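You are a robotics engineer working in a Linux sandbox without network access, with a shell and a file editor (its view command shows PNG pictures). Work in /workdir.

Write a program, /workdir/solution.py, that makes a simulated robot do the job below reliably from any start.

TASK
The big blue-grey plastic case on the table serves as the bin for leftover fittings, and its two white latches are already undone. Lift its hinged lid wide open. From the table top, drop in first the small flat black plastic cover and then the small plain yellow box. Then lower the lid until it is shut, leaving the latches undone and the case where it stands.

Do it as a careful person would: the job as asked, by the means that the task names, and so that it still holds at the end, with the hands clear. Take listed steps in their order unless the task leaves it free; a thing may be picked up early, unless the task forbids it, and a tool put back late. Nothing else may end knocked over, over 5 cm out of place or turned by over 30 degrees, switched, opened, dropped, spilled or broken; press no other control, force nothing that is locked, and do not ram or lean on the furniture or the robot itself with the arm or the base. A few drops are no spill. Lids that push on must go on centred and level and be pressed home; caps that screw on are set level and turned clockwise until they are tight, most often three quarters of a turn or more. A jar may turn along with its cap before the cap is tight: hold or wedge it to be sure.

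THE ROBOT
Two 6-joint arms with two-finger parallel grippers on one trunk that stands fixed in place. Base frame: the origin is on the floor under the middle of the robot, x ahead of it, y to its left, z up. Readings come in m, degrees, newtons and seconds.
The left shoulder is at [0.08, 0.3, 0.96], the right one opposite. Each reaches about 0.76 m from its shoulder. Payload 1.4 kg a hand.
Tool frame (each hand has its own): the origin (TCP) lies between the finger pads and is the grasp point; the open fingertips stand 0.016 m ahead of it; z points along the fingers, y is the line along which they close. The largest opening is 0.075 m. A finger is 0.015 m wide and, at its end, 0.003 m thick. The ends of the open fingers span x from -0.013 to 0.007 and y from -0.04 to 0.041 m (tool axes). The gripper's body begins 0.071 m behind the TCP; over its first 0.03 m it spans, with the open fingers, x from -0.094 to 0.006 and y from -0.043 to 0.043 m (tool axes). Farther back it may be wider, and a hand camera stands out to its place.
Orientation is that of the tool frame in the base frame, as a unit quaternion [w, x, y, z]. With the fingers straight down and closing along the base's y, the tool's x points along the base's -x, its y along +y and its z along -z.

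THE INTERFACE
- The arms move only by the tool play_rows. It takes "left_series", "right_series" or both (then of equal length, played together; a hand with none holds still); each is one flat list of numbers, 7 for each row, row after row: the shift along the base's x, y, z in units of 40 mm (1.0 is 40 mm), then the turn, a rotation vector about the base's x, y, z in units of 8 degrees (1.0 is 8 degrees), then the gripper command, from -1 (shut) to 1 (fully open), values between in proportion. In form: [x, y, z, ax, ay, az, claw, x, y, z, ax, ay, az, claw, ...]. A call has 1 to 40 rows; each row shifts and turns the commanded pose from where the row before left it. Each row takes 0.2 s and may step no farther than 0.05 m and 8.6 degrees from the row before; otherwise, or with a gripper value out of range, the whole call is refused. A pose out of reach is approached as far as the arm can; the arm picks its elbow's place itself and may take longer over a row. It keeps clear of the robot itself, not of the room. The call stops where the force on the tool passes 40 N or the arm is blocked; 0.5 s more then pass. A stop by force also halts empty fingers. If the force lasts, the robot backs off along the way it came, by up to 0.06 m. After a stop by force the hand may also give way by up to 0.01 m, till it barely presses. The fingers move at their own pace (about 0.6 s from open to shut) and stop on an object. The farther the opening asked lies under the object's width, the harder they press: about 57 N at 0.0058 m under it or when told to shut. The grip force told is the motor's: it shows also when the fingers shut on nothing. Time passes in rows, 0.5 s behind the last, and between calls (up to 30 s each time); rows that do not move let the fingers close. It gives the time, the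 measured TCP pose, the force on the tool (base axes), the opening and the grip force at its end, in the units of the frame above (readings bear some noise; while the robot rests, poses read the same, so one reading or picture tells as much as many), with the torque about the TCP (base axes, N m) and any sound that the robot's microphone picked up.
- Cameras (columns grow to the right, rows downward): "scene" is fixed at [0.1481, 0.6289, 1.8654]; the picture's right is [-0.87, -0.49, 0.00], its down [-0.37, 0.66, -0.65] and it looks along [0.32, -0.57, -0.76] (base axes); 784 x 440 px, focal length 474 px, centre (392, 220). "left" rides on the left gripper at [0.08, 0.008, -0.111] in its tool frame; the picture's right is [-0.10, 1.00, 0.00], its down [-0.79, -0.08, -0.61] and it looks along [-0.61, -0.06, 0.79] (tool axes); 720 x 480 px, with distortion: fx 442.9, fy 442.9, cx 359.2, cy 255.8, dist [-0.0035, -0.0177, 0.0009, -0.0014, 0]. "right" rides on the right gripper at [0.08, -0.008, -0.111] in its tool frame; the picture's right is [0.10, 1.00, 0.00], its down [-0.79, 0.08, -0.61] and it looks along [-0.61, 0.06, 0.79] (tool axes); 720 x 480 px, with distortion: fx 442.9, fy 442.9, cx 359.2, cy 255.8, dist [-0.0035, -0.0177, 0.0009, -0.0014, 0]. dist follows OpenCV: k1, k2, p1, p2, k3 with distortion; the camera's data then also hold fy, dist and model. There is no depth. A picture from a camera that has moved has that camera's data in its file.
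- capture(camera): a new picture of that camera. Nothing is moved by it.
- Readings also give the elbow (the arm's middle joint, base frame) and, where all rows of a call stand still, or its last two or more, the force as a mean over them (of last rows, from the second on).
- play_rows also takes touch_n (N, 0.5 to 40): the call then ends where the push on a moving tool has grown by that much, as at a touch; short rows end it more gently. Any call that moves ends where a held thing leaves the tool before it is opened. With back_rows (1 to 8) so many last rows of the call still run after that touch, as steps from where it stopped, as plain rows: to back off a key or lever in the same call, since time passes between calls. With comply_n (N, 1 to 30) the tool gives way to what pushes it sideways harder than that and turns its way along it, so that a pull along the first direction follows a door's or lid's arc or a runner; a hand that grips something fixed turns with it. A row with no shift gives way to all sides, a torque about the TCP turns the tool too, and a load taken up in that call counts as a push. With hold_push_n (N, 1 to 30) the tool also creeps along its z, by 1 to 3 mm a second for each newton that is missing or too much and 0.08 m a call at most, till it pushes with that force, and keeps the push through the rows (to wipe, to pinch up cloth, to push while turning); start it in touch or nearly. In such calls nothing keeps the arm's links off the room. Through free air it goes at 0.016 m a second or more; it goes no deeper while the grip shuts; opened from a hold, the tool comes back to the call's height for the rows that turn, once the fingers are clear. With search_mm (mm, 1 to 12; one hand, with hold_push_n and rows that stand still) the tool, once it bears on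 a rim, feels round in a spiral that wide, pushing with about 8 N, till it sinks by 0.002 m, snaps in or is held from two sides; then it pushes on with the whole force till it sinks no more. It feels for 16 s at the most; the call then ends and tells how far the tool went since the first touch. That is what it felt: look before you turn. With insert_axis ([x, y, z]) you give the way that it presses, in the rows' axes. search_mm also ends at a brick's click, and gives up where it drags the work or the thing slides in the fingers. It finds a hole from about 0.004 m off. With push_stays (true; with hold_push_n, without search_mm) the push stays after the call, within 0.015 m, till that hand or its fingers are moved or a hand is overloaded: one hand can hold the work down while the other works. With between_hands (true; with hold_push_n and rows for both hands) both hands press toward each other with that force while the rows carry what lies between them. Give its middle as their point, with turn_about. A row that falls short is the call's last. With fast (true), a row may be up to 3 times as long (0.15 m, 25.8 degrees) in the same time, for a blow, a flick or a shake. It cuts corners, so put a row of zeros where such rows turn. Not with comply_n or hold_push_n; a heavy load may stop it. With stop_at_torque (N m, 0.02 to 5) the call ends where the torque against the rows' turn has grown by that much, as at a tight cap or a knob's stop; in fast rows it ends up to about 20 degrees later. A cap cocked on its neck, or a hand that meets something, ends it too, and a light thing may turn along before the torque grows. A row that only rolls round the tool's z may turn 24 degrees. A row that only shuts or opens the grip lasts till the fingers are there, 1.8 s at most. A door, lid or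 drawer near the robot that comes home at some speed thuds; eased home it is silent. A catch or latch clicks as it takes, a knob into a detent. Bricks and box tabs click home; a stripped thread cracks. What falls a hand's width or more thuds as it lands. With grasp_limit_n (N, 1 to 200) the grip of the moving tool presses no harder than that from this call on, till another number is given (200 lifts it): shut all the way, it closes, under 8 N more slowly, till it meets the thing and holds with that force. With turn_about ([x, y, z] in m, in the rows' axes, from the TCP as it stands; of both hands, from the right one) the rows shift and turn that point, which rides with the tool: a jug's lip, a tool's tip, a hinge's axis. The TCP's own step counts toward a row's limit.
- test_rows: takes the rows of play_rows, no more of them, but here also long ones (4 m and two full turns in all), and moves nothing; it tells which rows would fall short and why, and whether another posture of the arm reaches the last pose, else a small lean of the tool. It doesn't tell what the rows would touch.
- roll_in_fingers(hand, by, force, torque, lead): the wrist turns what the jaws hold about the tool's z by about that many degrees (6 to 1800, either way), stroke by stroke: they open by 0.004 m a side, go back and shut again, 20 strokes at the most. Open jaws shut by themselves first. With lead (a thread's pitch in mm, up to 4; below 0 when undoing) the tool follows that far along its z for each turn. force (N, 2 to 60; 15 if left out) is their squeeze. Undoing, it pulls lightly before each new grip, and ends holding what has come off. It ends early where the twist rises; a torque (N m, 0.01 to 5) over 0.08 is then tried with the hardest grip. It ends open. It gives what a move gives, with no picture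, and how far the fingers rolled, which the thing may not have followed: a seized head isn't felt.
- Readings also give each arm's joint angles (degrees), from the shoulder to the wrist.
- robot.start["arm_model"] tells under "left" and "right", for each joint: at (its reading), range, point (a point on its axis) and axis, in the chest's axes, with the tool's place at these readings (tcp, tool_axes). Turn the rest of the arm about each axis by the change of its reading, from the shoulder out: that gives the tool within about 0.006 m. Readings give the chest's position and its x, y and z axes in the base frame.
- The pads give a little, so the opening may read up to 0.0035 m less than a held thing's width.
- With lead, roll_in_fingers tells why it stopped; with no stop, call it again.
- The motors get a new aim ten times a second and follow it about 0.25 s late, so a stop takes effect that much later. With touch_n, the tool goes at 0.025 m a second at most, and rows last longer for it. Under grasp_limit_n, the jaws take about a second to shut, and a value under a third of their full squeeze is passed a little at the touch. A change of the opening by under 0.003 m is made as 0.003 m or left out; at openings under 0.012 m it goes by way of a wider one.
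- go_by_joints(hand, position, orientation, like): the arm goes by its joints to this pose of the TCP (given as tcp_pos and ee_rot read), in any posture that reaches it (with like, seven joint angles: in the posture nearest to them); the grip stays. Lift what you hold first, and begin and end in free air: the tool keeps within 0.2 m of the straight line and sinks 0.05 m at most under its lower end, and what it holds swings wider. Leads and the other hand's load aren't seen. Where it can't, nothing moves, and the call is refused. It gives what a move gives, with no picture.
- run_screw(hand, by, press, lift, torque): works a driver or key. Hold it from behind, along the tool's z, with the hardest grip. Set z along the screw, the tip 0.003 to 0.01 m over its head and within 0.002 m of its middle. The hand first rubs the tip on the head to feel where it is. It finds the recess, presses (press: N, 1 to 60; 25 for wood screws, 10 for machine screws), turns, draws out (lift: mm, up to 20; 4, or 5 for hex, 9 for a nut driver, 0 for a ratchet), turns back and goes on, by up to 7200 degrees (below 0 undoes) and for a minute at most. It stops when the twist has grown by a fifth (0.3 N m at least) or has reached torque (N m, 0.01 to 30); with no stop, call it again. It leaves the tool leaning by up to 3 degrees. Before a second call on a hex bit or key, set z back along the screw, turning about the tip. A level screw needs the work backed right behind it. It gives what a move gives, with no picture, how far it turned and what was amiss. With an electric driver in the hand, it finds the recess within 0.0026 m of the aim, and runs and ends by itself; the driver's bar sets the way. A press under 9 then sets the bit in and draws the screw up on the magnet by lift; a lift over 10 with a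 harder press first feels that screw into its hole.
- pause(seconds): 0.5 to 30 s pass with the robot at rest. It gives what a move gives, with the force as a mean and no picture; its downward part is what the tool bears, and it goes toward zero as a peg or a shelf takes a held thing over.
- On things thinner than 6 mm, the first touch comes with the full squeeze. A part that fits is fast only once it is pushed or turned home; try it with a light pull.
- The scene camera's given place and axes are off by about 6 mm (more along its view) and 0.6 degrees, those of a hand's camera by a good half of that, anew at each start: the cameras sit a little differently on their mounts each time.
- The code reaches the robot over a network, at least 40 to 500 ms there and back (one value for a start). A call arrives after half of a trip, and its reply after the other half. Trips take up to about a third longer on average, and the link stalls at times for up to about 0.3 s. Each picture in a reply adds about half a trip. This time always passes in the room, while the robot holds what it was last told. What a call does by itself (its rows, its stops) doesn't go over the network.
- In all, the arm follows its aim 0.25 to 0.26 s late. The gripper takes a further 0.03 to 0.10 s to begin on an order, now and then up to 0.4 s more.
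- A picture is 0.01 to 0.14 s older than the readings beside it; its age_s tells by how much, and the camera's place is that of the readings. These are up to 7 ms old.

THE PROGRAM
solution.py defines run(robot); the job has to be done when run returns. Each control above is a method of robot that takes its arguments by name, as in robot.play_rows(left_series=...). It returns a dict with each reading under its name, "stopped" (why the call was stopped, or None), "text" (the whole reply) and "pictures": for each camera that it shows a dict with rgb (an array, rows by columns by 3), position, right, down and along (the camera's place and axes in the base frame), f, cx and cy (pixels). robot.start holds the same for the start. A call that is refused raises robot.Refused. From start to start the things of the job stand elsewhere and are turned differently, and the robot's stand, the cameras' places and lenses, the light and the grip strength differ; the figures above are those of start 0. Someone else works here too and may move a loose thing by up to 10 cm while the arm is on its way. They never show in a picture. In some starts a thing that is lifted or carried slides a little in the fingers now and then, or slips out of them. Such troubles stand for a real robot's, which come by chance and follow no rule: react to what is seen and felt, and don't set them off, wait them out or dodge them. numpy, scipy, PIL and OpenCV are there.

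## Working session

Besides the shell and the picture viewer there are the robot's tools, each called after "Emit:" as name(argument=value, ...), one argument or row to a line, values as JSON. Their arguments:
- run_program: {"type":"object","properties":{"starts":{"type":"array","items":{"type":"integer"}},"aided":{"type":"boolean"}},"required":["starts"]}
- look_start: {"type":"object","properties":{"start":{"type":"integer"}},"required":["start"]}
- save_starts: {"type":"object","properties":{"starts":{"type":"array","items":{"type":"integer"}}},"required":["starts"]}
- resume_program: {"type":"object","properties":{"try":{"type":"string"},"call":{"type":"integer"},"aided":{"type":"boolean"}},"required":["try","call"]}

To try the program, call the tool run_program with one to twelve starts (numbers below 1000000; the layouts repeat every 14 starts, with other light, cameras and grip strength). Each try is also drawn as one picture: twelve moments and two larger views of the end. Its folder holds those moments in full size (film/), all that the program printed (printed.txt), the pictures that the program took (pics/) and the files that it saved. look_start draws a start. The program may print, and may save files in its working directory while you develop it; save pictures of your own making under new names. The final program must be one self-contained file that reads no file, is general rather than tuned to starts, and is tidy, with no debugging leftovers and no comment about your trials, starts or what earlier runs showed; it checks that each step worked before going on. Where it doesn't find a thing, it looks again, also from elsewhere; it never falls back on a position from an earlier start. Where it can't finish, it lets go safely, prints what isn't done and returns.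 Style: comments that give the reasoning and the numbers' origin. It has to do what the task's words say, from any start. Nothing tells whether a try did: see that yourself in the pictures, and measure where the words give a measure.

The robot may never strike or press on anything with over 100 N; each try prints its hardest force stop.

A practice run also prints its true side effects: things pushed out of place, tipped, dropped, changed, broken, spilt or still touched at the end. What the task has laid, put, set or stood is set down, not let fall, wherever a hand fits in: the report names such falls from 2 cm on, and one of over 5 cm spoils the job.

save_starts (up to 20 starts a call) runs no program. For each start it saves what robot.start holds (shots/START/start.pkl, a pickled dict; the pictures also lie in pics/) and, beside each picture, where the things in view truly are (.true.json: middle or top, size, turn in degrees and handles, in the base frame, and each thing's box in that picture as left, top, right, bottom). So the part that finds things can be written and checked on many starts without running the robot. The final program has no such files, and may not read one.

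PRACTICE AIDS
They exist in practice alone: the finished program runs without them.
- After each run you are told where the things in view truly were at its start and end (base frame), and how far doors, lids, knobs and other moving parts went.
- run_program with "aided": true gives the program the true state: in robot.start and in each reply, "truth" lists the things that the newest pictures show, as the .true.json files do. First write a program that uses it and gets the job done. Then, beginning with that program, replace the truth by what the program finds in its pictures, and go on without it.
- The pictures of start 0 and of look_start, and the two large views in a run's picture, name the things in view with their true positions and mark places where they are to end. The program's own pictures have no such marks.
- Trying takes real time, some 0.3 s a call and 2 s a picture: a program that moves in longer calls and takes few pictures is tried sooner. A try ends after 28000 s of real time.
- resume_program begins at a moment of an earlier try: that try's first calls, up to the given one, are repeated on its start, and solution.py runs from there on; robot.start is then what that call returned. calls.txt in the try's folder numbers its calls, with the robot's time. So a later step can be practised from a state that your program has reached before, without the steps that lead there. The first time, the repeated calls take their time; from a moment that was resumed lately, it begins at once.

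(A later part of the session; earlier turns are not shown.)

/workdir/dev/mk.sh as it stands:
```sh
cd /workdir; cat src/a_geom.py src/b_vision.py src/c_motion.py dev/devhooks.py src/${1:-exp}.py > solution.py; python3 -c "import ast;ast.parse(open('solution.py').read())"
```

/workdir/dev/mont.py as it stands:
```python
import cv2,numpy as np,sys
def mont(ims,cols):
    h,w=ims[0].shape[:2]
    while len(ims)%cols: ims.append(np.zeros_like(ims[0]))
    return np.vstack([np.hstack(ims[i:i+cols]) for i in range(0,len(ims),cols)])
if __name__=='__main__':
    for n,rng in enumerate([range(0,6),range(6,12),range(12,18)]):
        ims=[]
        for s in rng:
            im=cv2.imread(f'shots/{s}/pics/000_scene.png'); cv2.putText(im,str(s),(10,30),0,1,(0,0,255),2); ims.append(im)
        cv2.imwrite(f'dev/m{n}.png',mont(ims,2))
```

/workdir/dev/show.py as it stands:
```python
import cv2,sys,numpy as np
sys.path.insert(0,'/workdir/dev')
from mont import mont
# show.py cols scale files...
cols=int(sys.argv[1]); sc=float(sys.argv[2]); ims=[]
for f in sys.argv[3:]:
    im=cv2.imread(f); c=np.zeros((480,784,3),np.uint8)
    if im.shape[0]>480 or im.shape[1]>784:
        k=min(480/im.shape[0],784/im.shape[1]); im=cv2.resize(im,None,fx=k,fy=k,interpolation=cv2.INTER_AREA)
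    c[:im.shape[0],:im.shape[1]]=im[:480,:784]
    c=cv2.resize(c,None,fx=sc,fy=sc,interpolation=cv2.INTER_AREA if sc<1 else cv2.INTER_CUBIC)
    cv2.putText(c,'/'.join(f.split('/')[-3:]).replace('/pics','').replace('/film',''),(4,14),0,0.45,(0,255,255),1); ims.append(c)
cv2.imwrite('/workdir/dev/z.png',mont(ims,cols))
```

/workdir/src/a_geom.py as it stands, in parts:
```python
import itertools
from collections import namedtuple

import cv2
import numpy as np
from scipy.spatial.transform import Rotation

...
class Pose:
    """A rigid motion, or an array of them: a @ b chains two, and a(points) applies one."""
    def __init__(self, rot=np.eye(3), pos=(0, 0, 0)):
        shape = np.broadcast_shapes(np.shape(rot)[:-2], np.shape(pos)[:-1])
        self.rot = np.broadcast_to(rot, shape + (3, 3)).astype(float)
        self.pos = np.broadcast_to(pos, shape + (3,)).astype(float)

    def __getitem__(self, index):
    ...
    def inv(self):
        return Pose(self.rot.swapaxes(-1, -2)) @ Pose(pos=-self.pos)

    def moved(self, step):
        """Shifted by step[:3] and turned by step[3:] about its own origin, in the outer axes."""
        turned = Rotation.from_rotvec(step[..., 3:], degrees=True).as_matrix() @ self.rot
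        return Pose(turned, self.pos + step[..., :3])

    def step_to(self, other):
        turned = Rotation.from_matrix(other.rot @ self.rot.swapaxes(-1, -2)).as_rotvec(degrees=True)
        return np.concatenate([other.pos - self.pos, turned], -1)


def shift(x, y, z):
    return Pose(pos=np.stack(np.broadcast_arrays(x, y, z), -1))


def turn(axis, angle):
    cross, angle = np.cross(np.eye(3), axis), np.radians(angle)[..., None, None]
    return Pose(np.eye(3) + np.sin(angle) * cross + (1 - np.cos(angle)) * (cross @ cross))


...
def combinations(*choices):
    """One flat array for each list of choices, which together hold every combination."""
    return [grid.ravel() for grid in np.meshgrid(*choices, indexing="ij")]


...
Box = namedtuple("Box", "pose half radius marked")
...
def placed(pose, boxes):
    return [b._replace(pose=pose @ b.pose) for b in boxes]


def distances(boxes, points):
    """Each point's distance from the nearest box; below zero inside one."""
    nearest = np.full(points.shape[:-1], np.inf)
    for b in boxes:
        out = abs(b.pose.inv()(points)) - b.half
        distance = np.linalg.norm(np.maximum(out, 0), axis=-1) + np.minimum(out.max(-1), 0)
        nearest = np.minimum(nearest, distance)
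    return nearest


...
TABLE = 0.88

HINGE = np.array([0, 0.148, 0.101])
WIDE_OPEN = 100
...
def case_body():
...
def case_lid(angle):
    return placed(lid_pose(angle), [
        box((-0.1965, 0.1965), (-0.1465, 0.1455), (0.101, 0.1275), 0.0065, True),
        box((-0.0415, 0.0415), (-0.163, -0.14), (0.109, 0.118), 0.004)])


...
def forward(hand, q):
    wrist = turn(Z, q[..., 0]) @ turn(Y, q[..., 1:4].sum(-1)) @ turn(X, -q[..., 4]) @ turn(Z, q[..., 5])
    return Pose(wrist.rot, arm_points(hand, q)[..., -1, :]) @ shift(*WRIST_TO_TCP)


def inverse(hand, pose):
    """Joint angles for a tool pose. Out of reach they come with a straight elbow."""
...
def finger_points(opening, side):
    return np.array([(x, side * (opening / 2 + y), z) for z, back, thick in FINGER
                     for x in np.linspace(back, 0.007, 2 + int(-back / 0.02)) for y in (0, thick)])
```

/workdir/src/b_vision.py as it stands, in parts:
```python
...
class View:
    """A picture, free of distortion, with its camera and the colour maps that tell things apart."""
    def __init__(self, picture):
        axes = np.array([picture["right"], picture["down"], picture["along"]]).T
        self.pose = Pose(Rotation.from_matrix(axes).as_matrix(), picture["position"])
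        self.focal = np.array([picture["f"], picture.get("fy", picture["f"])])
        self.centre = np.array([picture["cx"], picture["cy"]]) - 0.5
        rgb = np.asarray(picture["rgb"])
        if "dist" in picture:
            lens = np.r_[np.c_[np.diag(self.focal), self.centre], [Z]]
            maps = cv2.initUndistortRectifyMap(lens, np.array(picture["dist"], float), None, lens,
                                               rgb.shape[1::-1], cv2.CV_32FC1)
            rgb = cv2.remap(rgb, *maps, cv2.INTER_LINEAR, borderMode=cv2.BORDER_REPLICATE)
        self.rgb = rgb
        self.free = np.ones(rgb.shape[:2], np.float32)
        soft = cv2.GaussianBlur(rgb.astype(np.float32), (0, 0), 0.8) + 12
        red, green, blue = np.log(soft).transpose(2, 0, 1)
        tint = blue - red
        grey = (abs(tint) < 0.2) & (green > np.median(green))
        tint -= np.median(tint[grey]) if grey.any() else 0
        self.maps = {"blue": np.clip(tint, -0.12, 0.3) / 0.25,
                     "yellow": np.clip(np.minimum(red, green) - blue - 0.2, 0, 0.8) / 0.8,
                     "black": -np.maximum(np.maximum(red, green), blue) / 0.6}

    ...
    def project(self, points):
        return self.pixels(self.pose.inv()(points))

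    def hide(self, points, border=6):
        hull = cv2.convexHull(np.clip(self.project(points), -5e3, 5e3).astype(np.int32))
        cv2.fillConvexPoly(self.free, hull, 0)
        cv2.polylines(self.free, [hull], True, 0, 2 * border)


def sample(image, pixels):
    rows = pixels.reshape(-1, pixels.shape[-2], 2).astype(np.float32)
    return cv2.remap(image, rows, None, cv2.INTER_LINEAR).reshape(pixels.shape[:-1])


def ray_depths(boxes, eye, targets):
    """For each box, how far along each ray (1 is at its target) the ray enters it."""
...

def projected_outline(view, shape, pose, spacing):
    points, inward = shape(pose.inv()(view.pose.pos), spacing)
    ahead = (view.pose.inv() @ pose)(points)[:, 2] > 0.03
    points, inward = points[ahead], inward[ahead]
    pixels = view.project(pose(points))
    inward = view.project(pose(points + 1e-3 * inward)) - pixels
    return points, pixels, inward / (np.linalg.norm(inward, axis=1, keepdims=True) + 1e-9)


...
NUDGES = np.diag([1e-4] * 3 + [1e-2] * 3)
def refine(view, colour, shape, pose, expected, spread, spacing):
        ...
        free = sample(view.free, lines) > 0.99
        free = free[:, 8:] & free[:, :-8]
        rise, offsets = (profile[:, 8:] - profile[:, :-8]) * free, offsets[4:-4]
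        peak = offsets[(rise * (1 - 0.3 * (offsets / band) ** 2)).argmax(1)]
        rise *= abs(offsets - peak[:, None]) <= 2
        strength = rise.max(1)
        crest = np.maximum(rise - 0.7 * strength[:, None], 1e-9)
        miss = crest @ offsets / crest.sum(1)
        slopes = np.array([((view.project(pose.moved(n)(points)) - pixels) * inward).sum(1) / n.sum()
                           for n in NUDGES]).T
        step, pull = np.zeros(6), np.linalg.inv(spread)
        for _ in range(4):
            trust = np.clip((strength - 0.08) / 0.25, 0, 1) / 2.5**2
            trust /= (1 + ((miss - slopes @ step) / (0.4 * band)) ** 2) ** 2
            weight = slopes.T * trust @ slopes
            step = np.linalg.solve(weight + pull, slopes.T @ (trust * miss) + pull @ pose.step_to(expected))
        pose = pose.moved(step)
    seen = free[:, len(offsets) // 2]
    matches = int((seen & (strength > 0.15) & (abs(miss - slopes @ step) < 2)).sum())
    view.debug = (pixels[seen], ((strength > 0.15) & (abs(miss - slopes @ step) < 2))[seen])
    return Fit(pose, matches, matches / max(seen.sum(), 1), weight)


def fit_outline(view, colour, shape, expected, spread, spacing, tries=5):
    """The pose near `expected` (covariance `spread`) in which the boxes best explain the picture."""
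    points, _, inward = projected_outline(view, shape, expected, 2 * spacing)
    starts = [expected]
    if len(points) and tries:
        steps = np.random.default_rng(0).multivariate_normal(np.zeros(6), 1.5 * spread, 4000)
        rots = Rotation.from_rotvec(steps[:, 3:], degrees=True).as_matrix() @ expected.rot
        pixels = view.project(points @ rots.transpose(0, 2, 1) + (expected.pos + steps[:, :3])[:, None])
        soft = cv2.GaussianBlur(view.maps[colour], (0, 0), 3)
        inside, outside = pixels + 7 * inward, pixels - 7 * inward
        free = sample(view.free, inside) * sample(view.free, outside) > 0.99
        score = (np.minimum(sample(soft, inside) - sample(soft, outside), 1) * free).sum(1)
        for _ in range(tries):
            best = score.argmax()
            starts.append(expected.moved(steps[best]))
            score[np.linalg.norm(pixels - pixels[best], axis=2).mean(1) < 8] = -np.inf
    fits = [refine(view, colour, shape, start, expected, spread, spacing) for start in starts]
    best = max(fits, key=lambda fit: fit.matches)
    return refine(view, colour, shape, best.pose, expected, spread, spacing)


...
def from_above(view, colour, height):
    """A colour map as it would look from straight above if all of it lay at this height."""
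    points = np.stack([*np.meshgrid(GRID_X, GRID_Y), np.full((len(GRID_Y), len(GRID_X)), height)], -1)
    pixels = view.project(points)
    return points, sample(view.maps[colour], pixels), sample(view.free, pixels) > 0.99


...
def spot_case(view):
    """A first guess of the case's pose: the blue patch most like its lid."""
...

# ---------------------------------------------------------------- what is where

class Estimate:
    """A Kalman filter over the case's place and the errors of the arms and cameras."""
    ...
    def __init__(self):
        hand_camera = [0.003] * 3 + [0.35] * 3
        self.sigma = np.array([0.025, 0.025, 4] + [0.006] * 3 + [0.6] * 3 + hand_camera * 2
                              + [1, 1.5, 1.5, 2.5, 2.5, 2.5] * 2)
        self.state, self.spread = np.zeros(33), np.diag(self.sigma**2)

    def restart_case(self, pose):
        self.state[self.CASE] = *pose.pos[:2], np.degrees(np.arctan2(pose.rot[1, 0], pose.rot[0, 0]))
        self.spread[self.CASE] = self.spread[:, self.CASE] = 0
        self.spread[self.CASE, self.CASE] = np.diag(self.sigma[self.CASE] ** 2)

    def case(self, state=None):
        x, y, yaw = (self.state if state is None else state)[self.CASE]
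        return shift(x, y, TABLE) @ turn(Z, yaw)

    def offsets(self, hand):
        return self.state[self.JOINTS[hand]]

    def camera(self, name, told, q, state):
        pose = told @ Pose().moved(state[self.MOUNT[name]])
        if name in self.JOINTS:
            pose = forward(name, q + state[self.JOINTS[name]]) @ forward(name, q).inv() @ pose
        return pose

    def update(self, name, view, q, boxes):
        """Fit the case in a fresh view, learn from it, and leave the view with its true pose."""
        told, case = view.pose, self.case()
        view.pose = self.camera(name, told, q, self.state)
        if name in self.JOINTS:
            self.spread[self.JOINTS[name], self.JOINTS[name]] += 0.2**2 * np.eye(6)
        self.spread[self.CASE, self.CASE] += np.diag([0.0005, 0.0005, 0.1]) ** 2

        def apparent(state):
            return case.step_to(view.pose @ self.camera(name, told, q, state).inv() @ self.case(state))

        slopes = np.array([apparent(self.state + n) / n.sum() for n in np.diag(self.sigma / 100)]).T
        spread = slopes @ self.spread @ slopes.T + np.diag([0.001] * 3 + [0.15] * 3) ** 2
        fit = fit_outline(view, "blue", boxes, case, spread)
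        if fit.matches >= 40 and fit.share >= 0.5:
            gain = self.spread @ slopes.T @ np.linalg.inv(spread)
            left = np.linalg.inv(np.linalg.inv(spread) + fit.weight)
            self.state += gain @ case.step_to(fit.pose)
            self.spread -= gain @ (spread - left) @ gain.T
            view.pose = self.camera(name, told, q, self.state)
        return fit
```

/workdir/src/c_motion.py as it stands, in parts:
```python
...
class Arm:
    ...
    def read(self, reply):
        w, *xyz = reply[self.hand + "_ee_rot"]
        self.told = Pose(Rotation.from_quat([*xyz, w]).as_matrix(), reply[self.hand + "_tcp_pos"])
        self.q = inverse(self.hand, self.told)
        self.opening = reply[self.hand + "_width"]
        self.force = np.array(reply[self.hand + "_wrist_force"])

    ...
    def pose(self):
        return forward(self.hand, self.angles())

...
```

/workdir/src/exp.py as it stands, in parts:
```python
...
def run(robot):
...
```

```bash
cd /workdir && python3 - <<'E'
s=open('src/a_geom.py').read()
s=s.replace("from collections import namedtuple\n","from collections import namedtuple\nfrom functools import partial\n")
s=s.replace('''def distances(boxes''','''def corners(b):
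    return b.pose(np.array(list(itertools.product((-1, 1), repeat=3))) * b.half)


def distances(boxes''')
s=s.replace('''HINGE = np''','''Thing = namedtuple("Thing", "name colour half radius contrast")
COVER = Thing("black cover", "black", (0.04, 0.02, 0.008), 0.004, 0.6)
YELLOW_BOX = Thing("yellow box", "yellow", (0.021, 0.015, 0.039), 0.002, 0.35)

HINGE = np''')
s=s.replace('''        shape = np.broadcast_shapes(np.shape(rot)[:-2], np.shape(pos)[:-1])
        self.rot = np.broadcast_to(rot, shape + (3, 3)).astype(float)
        self.pos = np.broadcast_to(pos, shape + (3,)).astype(float)
''','''        self.rot, self.pos = np.asarray(rot, float), np.asarray(pos, float)
        if self.rot.shape[:-1] != self.pos.shape:
            self.pos = self.pos + np.zeros(self.rot.shape[:-1])
            self.rot = self.rot + np.zeros(self.pos.shape + (3,))
''')
open('src/a_geom.py','w').write(s)
s=open('src/b_vision.py').read()
s=s.replace("self.free = np.ones(rgb.shape[:2], np.float32)","self.free = np.pad(np.ones(np.subtract(rgb.shape[:2], 2), np.float32), 1)")
s=s.replace('''    rows = pixels.reshape(-1, pixels.shape[-2], 2).astype(np.float32)
    return cv2.remap(image, rows, None, cv2.INTER_LINEAR).reshape(pixels.shape[:-1])''','''    return map_coordinates(image, [pixels[..., 1], pixels[..., 0]], order=1, mode="nearest")''')
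s=s.replace('''        slopes = np.array([((view.project(pose.moved(n)(points)) - pixels) * inward).sum(1) / n.sum()
                           for n in NUDGES]).T
''','''        slopes = ((view.project(pose.moved(NUDGES)(points)) - pixels) * inward).sum(2).T / NUDGES.sum(1)
''')
s=s.replace('''        rots = Rotation.from_rotvec(steps[:, 3:], degrees=True).as_matrix() @ expected.rot
        pixels = view.project(points @ rots.transpose(0, 2, 1) + (expected.pos + steps[:, :3])[:, None])
''','''        pixels = view.project(expected.moved(steps)(points))
''')
s=s.replace('''def projected_outline(''','''FINGER_OUTLINE = 1e-3 * np.array([(5.5, 18.4, -36.1), (6.1, 7.3, -10.9), (5.3, 3.3, 16.5),
                                  (7.1, -0.4, 11.9), (-4.2, -0.6, 11.9), (-34.1, -0.1, -26.9)])


def finger_outline(opening, eye, spacing):
    points, inward = [], []
    for side in (-1, 1):
        bends = (FINGER_OUTLINE + opening / 2 * Y) * (1, side, 1)
        for a, b in zip(bends, bends[1:]):
            count = max(3, int(np.linalg.norm(b - a) / spacing))
            normal = np.cross(b - a, a - eye)
            points += list(np.linspace(a, b, count + 2)[1:-1])
            inward += [normal * np.sign(normal @ (bends.mean(0) - a)) / np.linalg.norm(normal)] * count
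    return np.array(points), np.array(inward)


def projected_outline(''')
s=s.replace('''# ---------------------------------------------------------------- what is where''','''def contrasts(view, colour, poses, half):
    """For boxes in these poses, the colour just inside their silhouettes less that just outside."""
    middle = view.project(poses.pos)[..., None, :]
    arms = (view.project(poses(np.diag(half))) - view.project(poses(-np.diag(half)))) / 2
    sides = np.sign(arms[..., None, 0] * arms[..., None, :, 1] - arms[..., None, 1] * arms[..., None, :, 0]) @ arms
    rim = np.concatenate([sign * sides + part * arms for sign in (-1, 1) for part in (-0.6, 0, 0.6)], -2)
    inside, outside = middle + 0.75 * rim, middle + 1.25 * rim
    free = sample(view.free, inside) * sample(view.free, outside) > 0.99
    rise = np.minimum(sample(view.maps[colour], inside) - sample(view.maps[colour], outside), 1)
    length = np.tile(np.linalg.norm(arms, axis=-1), 6)
    return (np.where(free, rise, 0.2) * length).sum(-1) / length.sum(-1)


def spot_thing(view, thing, scenery):
    """The thing as a box that rests on the table, or None if the picture does not show it."""
    guesses = []
    for half in (np.roll(thing.half, k) for k in range(3)):
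        points, shade, free = from_above(view, thing.colour, TABLE + half[2])
        points = points[free & (shade - cv2.blur(shade, (21, 21)) > 0.25)]
        points = points[ray_depths(scenery, view.pose.pos, points).min(0) > 1]
        if not len(points):
            continue
        index, yaw = combinations(range(len(points)), range(0, 180, 15))
        poses = Pose(pos=points[index]) @ turn(Z, yaw)
        score = contrasts(view, thing.colour, poses, half)
        for _ in range(3):
            best = score.argmax()
            guesses.append((score[best], Box(poses[best], half, thing.radius, True)))
            score[np.linalg.norm(poses.pos - poses.pos[best], axis=1) < 0.04] = -np.inf
    found = []
    spread = np.diag([0.006, 0.006, 0.003, 0.7, 0.7, 12]) ** 2
    for score, guess in sorted(guesses, key=lambda pair: -pair[0])[:5]:
        if score < 0.7 * thing.contrast:
            break
        shape = partial(outline, [guess._replace(pose=Pose())])
        fit = fit_outline(view, thing.colour, shape, guess.pose, spread, 0.003, tries=2)
        score = contrasts(view, thing.colour, fit.pose, guess.half)
        note("   cand", thing.name, guess.half * 1e3, fit.pose.pos * 1e3, fit.matches, round(fit.share, 2), round(score, 2))  #DBG
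        if fit.matches >= 35 and fit.share >= 0.7 and score >= thing.contrast:
            level = turn(Z, np.degrees(np.arctan2(fit.pose.rot[1, 0], fit.pose.rot[0, 0])))
            found.append((fit.share + score, guess._replace(pose=Pose(level.rot, fit.pose.pos))))
    return max(found, key=lambda pair: pair[0])[1] if found else None


# ---------------------------------------------------------------- what is where''')
a=s.index('    def update(self')
s=s[:a]+'''    def learn(self, name, view, q, colour, shape, where, spacing):
        """Fit a shape that the state puts at where(state), and correct the state by the fit."""
        view.pose, expected = self.camera(name, view.told, q, self.state), where(self.state)

        def apparent(state):
            return expected.step_to(view.pose @ self.camera(name, view.told, q, state).inv() @ where(state))

        slopes = np.array([apparent(self.state + n) / n.sum() for n in np.diag(self.sigma / 100)]).T
        spread = slopes @ self.spread @ slopes.T + np.diag([0.001] * 3 + [0.15] * 3) ** 2
        fit = fit_outline(view, colour, shape, expected, spread, spacing)
        self.debug = fit  #DBG
        if fit.matches < 40 or fit.share < 0.55:
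            return False
        gain = self.spread @ slopes.T @ np.linalg.inv(spread)
        remaining = np.linalg.inv(np.linalg.inv(spread) + fit.weight)
        self.state += gain @ expected.step_to(fit.pose)
        self.spread -= gain @ (spread - remaining) @ gain.T
        view.pose = self.camera(name, view.told, q, self.state)
        return True

    def see_fingers(self, hand, view, q, opening):
        def tool(state):
            return forward(hand, q + state[self.JOINTS[hand]])

        return self.learn(hand, view, q, "black", partial(finger_outline, opening), tool, 0.003)

    def see_case(self, name, view, q, boxes):
        if name in self.JOINTS:
            self.spread[self.JOINTS[name], self.JOINTS[name]] += 0.2**2 * np.eye(6)
        self.spread[self.CASE, self.CASE] += np.diag([0.0005, 0.0005, 0.1]) ** 2
        spacing = 7 * np.linalg.norm(self.case().pos - view.pose.pos) / view.focal[0]
        return self.learn(name, view, q, "blue", partial(outline, boxes), self.case, spacing)
'''
s=s.replace('self.pose = Pose(Rotation.from_matrix(axes)','self.pose = self.told = Pose(Rotation.from_matrix(axes)')
s=s.replace("hand_camera = [0.003] * 3 + [0.35] * 3","hand_camera = [0.0022] * 3 + [0.35] * 3")
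s=s.replace("(abs(miss - slopes @ step) < 2))[seen])\n","(abs(miss - slopes @ step) < 2))[seen])  #DBG\n")
open('src/b_vision.py','w').write(s)
s=open('src/a_geom.py').read()
s=s.replace("from scipy.spatial","from scipy.ndimage import map_coordinates\nfrom scipy.spatial")
open('src/a_geom.py','w').write(s)
E
cat > dev/util.py <<'E'
import pickle,json,time,glob,sys
sys.path.insert(0,"/workdir/dev")
VERB=[False]
def note(*a):
    if VERB[0]: print(*a)
for f in ('a_geom','b_vision'): exec(open(f'/workdir/src/{f}.py').read())
np.set_printoptions(precision=1,suppress=True,linewidth=170)
def read_pose(st,h):
    w,*v=st[h+'_ee_rot']; return Pose(Rotation.from_quat([*v,w]).as_matrix(),st[h+'_tcp_pos'])
def draw(view):
    im=view.rgb[...,::-1].copy(); im[view.free==0]=im[view.free==0]//2+np.array([0,0,40],np.uint8)
    for uv,g in zip(*getattr(view,'debug',([],[]))): cv2.circle(im,(int(round(uv[0])),int(round(uv[1]))),1,(0,255,0) if g else (0,0,255),-1)
    return im
def true_case(t):
    c=t['hinge case']; return shift(*c['centre'][:2],TABLE)@turn(Z,c['yaw'])
def mm(d): return np.r_[d[:3]*1e3,d[3:]]
def yawof(p): return np.degrees(np.arctan2(p.rot[1,0],p.rot[0,0]))
E
cat > dev/t_things.py <<'E'
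exec(open('/workdir/dev/util.py').read())
VERB[0]=len(sys.argv)>2
for s in map(int,sys.argv[1].split(',')):
    est=Estimate(); T={}; done=set()
    log=pickle.load(open(f'runs/003_start{s}/log.pkl','rb'))
    for e in log[::-1]: T.update(e['truth'])
    for i,e in enumerate(log):
        t0=time.time(); v=View(e['pic']); h=e['cam']; q=None; ff=''
        if h!='scene':
            P=read_pose(e['state'],h); q=inverse(h,P); w=e['state'][h+'_width']
            if h not in done and est.see_fingers(h,v,q,w): done.add(h); ff='F'
            P=forward(h,q+est.offsets(h)); v.pose=est.camera(h,v.told,q,est.state)
            for k in(-1,1): v.hide(P(finger_points(w,k)))
            v.hide(P(list(itertools.product((-.09,.009),(-.065,.065),(-.06,-.085)))))
        elif i==0: est.restart_case(spot_case(v))
        B=case_body()+case_lid(0); ok=est.see_case(h,v,q,B); t1=time.time()
        out=[]
        for th,n in((COVER,'stay cover'),(YELLOW_BOX,'bit box')):
            b=spot_thing(v,th,placed(est.case(),B))
            if b is None: out.append('-'.center(50)); continue
            rel=est.case().inv()@b.pose; tr=true_case(T).inv()@shift(*T[n]['centre'])@turn(Z,T[n]['yaw'])
            out.append(f"{b.half*1e3} {(rel.pos-tr.pos)*1e3} {(yawof(rel)-yawof(tr)+90)%180-90:.1f}".ljust(50))
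        print(s,e['tag'].ljust(6),ff.ljust(1),int(ok),str(mm(true_case(T).step_to(est.case()))[[0,1,5]]).ljust(20),*out,f'{t1-t0:.1f} {time.time()-t1:.1f}')
E
python3 dev/t_things.py 7,15,10,3,5
```

```text
7 s        1 [ 18.  -13.3  -0.5]  [40. 20.  8.] [ 5.  -1.5  0.2] -0.6                [21. 15. 39.] [ 2.5 -4.2 -1.2] -10.4               0.4 1.7
7 over   F 1 [18.3 -3.  -0.5]     [40. 20.  8.] [ 2.1 -4.6  0.9] 0.6                 [21. 15. 39.] [ 1.  -5.5  1.6] -1.3                0.7 1.1
7 front    1 [20.9 -0.6 -0.6]                             -                          [21. 15. 39.] [-0.2  0.6 -1.2] -5.8                0.5 1.0
7 hook9    1 [21.6 -0.2 -0.4]                             -                                                  -                          0.6 0.9
7 hook4    1 [21.9 -0.5 -0.2]                             -                                                  -                          0.6 0.8
7 s        1 [21.6 -0.4 -0.2]     [40. 20.  8.] [ -39.  -114.3    0.8] -26.3         [21. 15. 39.] [ 2.1 -3.3 -1.9] 0.5                 0.3 1.7
7 hook9    1 [20.7  0.  -0.4]     [20.  8. 40.] [-137.   121.    31.5] -59.8         [21. 15. 39.] [-1.5 -2.8 -0.4] -0.7                0.5 0.9
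7 hook4    1 [20.1  0.1 -0.5]                             -                                                  -                          0.6 0.7
7 over     1 [19.6 -0.5 -0.4]     [40. 20.  8.] [ 1.2 -6.1  1.2] 0.5                 [21. 15. 39.] [ 0.2 -5.7  0.8] 3.0                 0.4 1.0
7 side   F 1 [16.8  1.  -0.2]     [20.  8. 40.] [ -14.4 -102.8   32.2] -0.3                                  -                          0.5 0.9
7 top      1 [13.9  2.7  0. ]     [40. 20.  8.] [-0.8 -2.9  1.8] 1.1                 [21. 15. 39.] [ 0.4 -5.3 -3.2] -0.5                0.6 1.1
7 box      1 [13.2  3.6  0.1]     [40. 20.  8.] [ 1.2 -2.5  2.9] 0.5                                         -                          0.5 1.0
7 cage     1 [11.8  4.2  0.2]                             -                                                  -                          0.4 0.3
7 s        1 [12.   4.   0.2]     [40. 20.  8.] [ 3.3 -0.   0.7] -0.9                [21. 15. 39.] [ 2.9 -3.1 -1.1] -10.3               0.2 1.5
15 s        1 [ -6.8 -13.3   0. ]  [40. 20.  8.] [-27.3 -65.8  -0.7] 17.2             [21. 15. 39.] [  9.8 -34.8   0.7] -23.4            0.4 1.6
15 over   F 1 [5.  0.4 0.2]        [20.  8. 40.] [285.8  41.7  28.4] -72.2            [39. 21. 15.] [ -3.5  16.9 -22. ] 75.1             0.5 1.0
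15 front    1 [8.3 2.7 0.1]                                -                          [21. 15. 39.] [-1.1  0.5 -1.9] -1.2                0.5 0.9
15 hook9    1 [8.9 2.7 0.1]                                -                                                  -                          0.6 0.9
15 hook4    1 [9.3 2.7 0.2]                                -                                                  -                          0.5 0.9
15 s        1 [9.4 2.1 0.2]        [ 8. 40. 20.] [-344.4  472.9   12.1] -20.7         [21. 15. 39.] [  3.  -11.2  -1.3] -6.1             0.3 1.7
15 hook9    1 [9.9 2.9 0.1]        [20.  8. 40.] [-303.4  292.2   32. ] 39.8          [21. 15. 39.] [-1.  -2.8 -0.6] -0.0                0.6 0.8
15 hook4    1 [9.5 3.  0. ]                                -                                                  -                          0.6 0.9
15 over     1 [9.5 2.9 0. ]        [20.  8. 40.] [261.7  21.7  32.2] -45.5            [21. 15. 39.] [ 0.5 -4.1 -0.6] -36.7               0.4 1.0
15 side   F 1 [9.7 2.  0. ]        [40. 20.  8.] [-0.2 -2.2 -1.2] -1.3                                        -                          0.5 0.9
15 top      1 [10.8  0.6 -0.1]     [20.  8. 40.] [122.9 -17.   32.7] 35.9             [21. 15. 39.] [ 1.8 -5.5 -2. ] -2.0                0.5 0.9
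15 box      1 [11.4  0.1 -0.1]                             -                                                  -                          0.4 0.9
15 cage     1 [11.9 -0.6 -0.2]     [40. 20.  8.] [ 5.  -8.4 -0.1] 0.2                                         -                          0.4 0.4
15 s        1 [11.9 -0.8 -0.1]     [40. 20.  8.] [-25.6 -62.9  -0.7] 17.2             [21. 15. 39.] [  3.9 -13.3  -1.6] -4.2             0.2 1.6
10 s        1 [10.4 32.3 -0.1]     [20.  8. 40.] [-298.7  582.9   31.8] -39.3         [21. 15. 39.] [-0.3 -1.7 -0.1] -5.5                0.4 1.3
10 over   F 1 [ 1.7 21.5  0.3]     [40. 20.  8.] [ 0.8 -6.3 -0.1] 0.3                 [39. 21. 15.] [ -2.1  15.5 -22.4] 75.2             0.6 1.1
10 front    1 [-6.3 16.2  0.5]                             -                          [21. 15. 39.] [-1.3 -1.2 -1.4] 2.2                 0.5 0.9
10 hook9    1 [-7.7 15.3  0.6]                             -                                                  -                          0.6 0.8
10 hook4    1 [-7.4 14.1  0.7]                             -                                                  -                          0.6 0.7
10 s        1 [-7.4 14.5  0.7]     [40. 20.  8.] [ -40.4 -138.9   -0.8] -66.6         [21. 15. 39.] [-1.5  0.8 -0.3] -6.2                0.3 1.3
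10 hook9    1 [-8.  14.6  0.7]     [ 8. 40. 20.] [-550.6  373.5   11.7] 57.9          [21. 15. 39.] [-1.7 -1.9 -2.2] -0.5                0.6 0.9
10 hook4    1 [-8.2 14.4  0.7]                             -                                                  -                          0.7 0.7
10 over     1 [-8.6 14.1  0.7]     [ 8. 40. 20.] [  1.3 -16.   10. ] 89.9             [21. 15. 39.] [ 0.7  5.  -0. ] -87.0               0.4 0.8
10 side   F 1 [-4.5 10.8  0.3]     [20.  8. 40.] [  4.7 -83.   32.1] -28.3                                    -                          0.5 0.9
10 top      1 [ 1.4  5.8 -0.2]                             -                                                  -                          0.5 0.9
10 box      1 [ 3.7  4.3 -0.4]                             -                                                  -                          0.5 1.0
10 cage     1 [ 4.4  2.7 -0.3]                             -                                                  -                          0.5 0.5
10 s        1 [ 4.2  3.1 -0.3]     [20.  8. 40.] [-298.2  581.1   31.5] -39.6                                 -                          0.3 1.1
3 s        1 [ 3.6 -5.   0.1]     [ 8. 40. 20.] [-205.   560.9   11.8] 11.7          [21. 15. 39.] [ 2.3 -2.8 -1.4] -0.6                0.4 1.6
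3 over   F 1 [ 0.7 -4.5 -0.2]     [40. 20.  8.] [-2.1 -6.3  0.7] 0.3                                         -                          0.6 0.6
3 front    1 [-2.6 -6.4 -0.3]     [40. 20.  8.] [ 3.4 -4.7  0.9] 0.4                 [39. 21. 15.] [ -6.6  15.7 -21.9] 80.5             0.4 0.9
3 hook9    1 [-2.4 -6.2 -0.5]                             -                                                  -                          0.6 0.8
3 hook4    1 [-2.5 -6.5 -0.5]                             -                                                  -                          0.7 0.6
3 s        1 [-2.5 -6.5 -0.5]     [ 8. 40. 20.] [-206.   562.1   12. ] 11.1          [21. 15. 39.] [ 2.6 -2.7 -1.1] 6.5                 0.2 1.5
3 hook9    1 [-2.5 -6.  -0.5]                             -                          [21. 15. 39.] [ 0.1 -4.3  1.4] -0.7                0.6 0.8
3 hook4    1 [-2.4 -6.  -0.5]                             -                                                  -                          0.6 0.8
3 over     1 [-2.9 -6.4 -0.5]     [40. 20.  8.] [-0.3 -5.3  1.1] 0.4                                         -                          0.5 0.8
3 side   F 1 [-2.2 -6.5 -0.5]     [40. 20.  8.] [ 1.9 -6.4  1.4] -0.2                                        -                          0.6 1.0
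3 top      1 [-0.1 -7.7 -0.7]     [ 8. 40. 20.] [ 296.7 -227.4   12. ] 38.5                                  -                          0.5 0.9
3 box      1 [ 0.8 -8.4 -0.8]                             -                          [21. 15. 39.] [-1.  -1.8 -0.3] 0.6                 0.5 1.0
3 cage     1 [ 0.9 -8.6 -0.8]     [40. 20.  8.] [ 6.2 -4.8  0.5] 0.4                 [39. 21. 15.] [ 16.1 -25.5 -24.8] -84.1            0.5 0.9
3 s        1 [ 0.9 -8.5 -0.7]     [20.  8. 40.] [ 58.5 -55.2  31.1] -66.4                                    -                          0.3 1.7
5 s        1 [ 7.2 23.2  0.2]     [ 8. 40. 20.] [-346.7  541.3   12.6] 27.6          [21. 15. 39.] [0.4 1.4 0.1] 1.1                    0.4 1.4
5 over   F 1 [ 5.3 16.2  0.2]     [40. 20.  8.] [ 1.3 -9.3  1.1] -1.3                                        -                          0.6 0.9
5 front    1 [-7.9  9.5  0.1]                             -                          [21. 15. 39.] [-0.  -3.6  1.1] -3.5                0.5 1.0
5 hook9    1 [-8.4  9.  -0. ]                             -                                                  -                          0.7 1.0
5 hook4    1 [-8.4  8.8  0. ]                             -                                                  -                          0.7 0.7
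5 s        1 [-8.5  9.6  0.1]     [ 8. 40. 20.] [-350.6  548.6   11.3] 27.0          [21. 15. 39.] [ 0.7  6.  -0.9] 3.7                 0.3 1.3
5 hook9    1 [-9.8  9.6  0.1]                             -                                                  -                          0.6 0.9
5 hook4    1 [-9.9  9.6  0.1]                             -                                                  -                          0.6 0.8
5 over     1 [-10.8   9.2   0.1]  [40. 20.  8.] [ 2.  -3.6 -0.5] -1.2                                        -                          0.5 1.0
5 side   F 1 [-6.7  4.9 -0.3]     [20.  8. 40.] [ -60.  -124.7   32.3] -36.5                                 -                          0.6 0.8
5 top      1 [-3.8  1.7 -0.6]     [ 8. 40. 20.] [ -24.9 -117.1   11.2] 48.6                                  -                          0.5 0.9
5 box      1 [-2.4  0.4 -0.7]                             -                          [21. 15. 39.] [ 4.  -2.1 -1.1] 0.8                 0.5 0.9
5 cage     1 [-3.2  0.3 -0.6]                             -                                                  -                          0.5 0.1
5 s        1 [-3.1  0.7 -0.5]     [ 8. 40. 20.] [-347.5  536.7   12.6] 29.0                                  -                          0.2 1.6
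```

```bash
cd /workdir && cat > dev/t_show.py <<'E'
exec(open('/workdir/dev/util.py').read())
fs=[]
for a in sys.argv[1:]:
    s,i=map(int,a.split(':')); e=pickle.load(open(f'runs/003_start{s}/log.pkl','rb'))[i]
    f=f'/tmp/{s}_{i}_{e["tag"]}.png'; cv2.imwrite(f,e['pic']['rgb'][...,::-1]); fs.append(f)
import subprocess; subprocess.run(['python3','dev/show.py','3','0.7']+fs)
E
python3 dev/t_show.py 15:1 15:8 15:10 10:8 10:10 3:1 5:1 7:11 7:9
```

```text
(no output)
```

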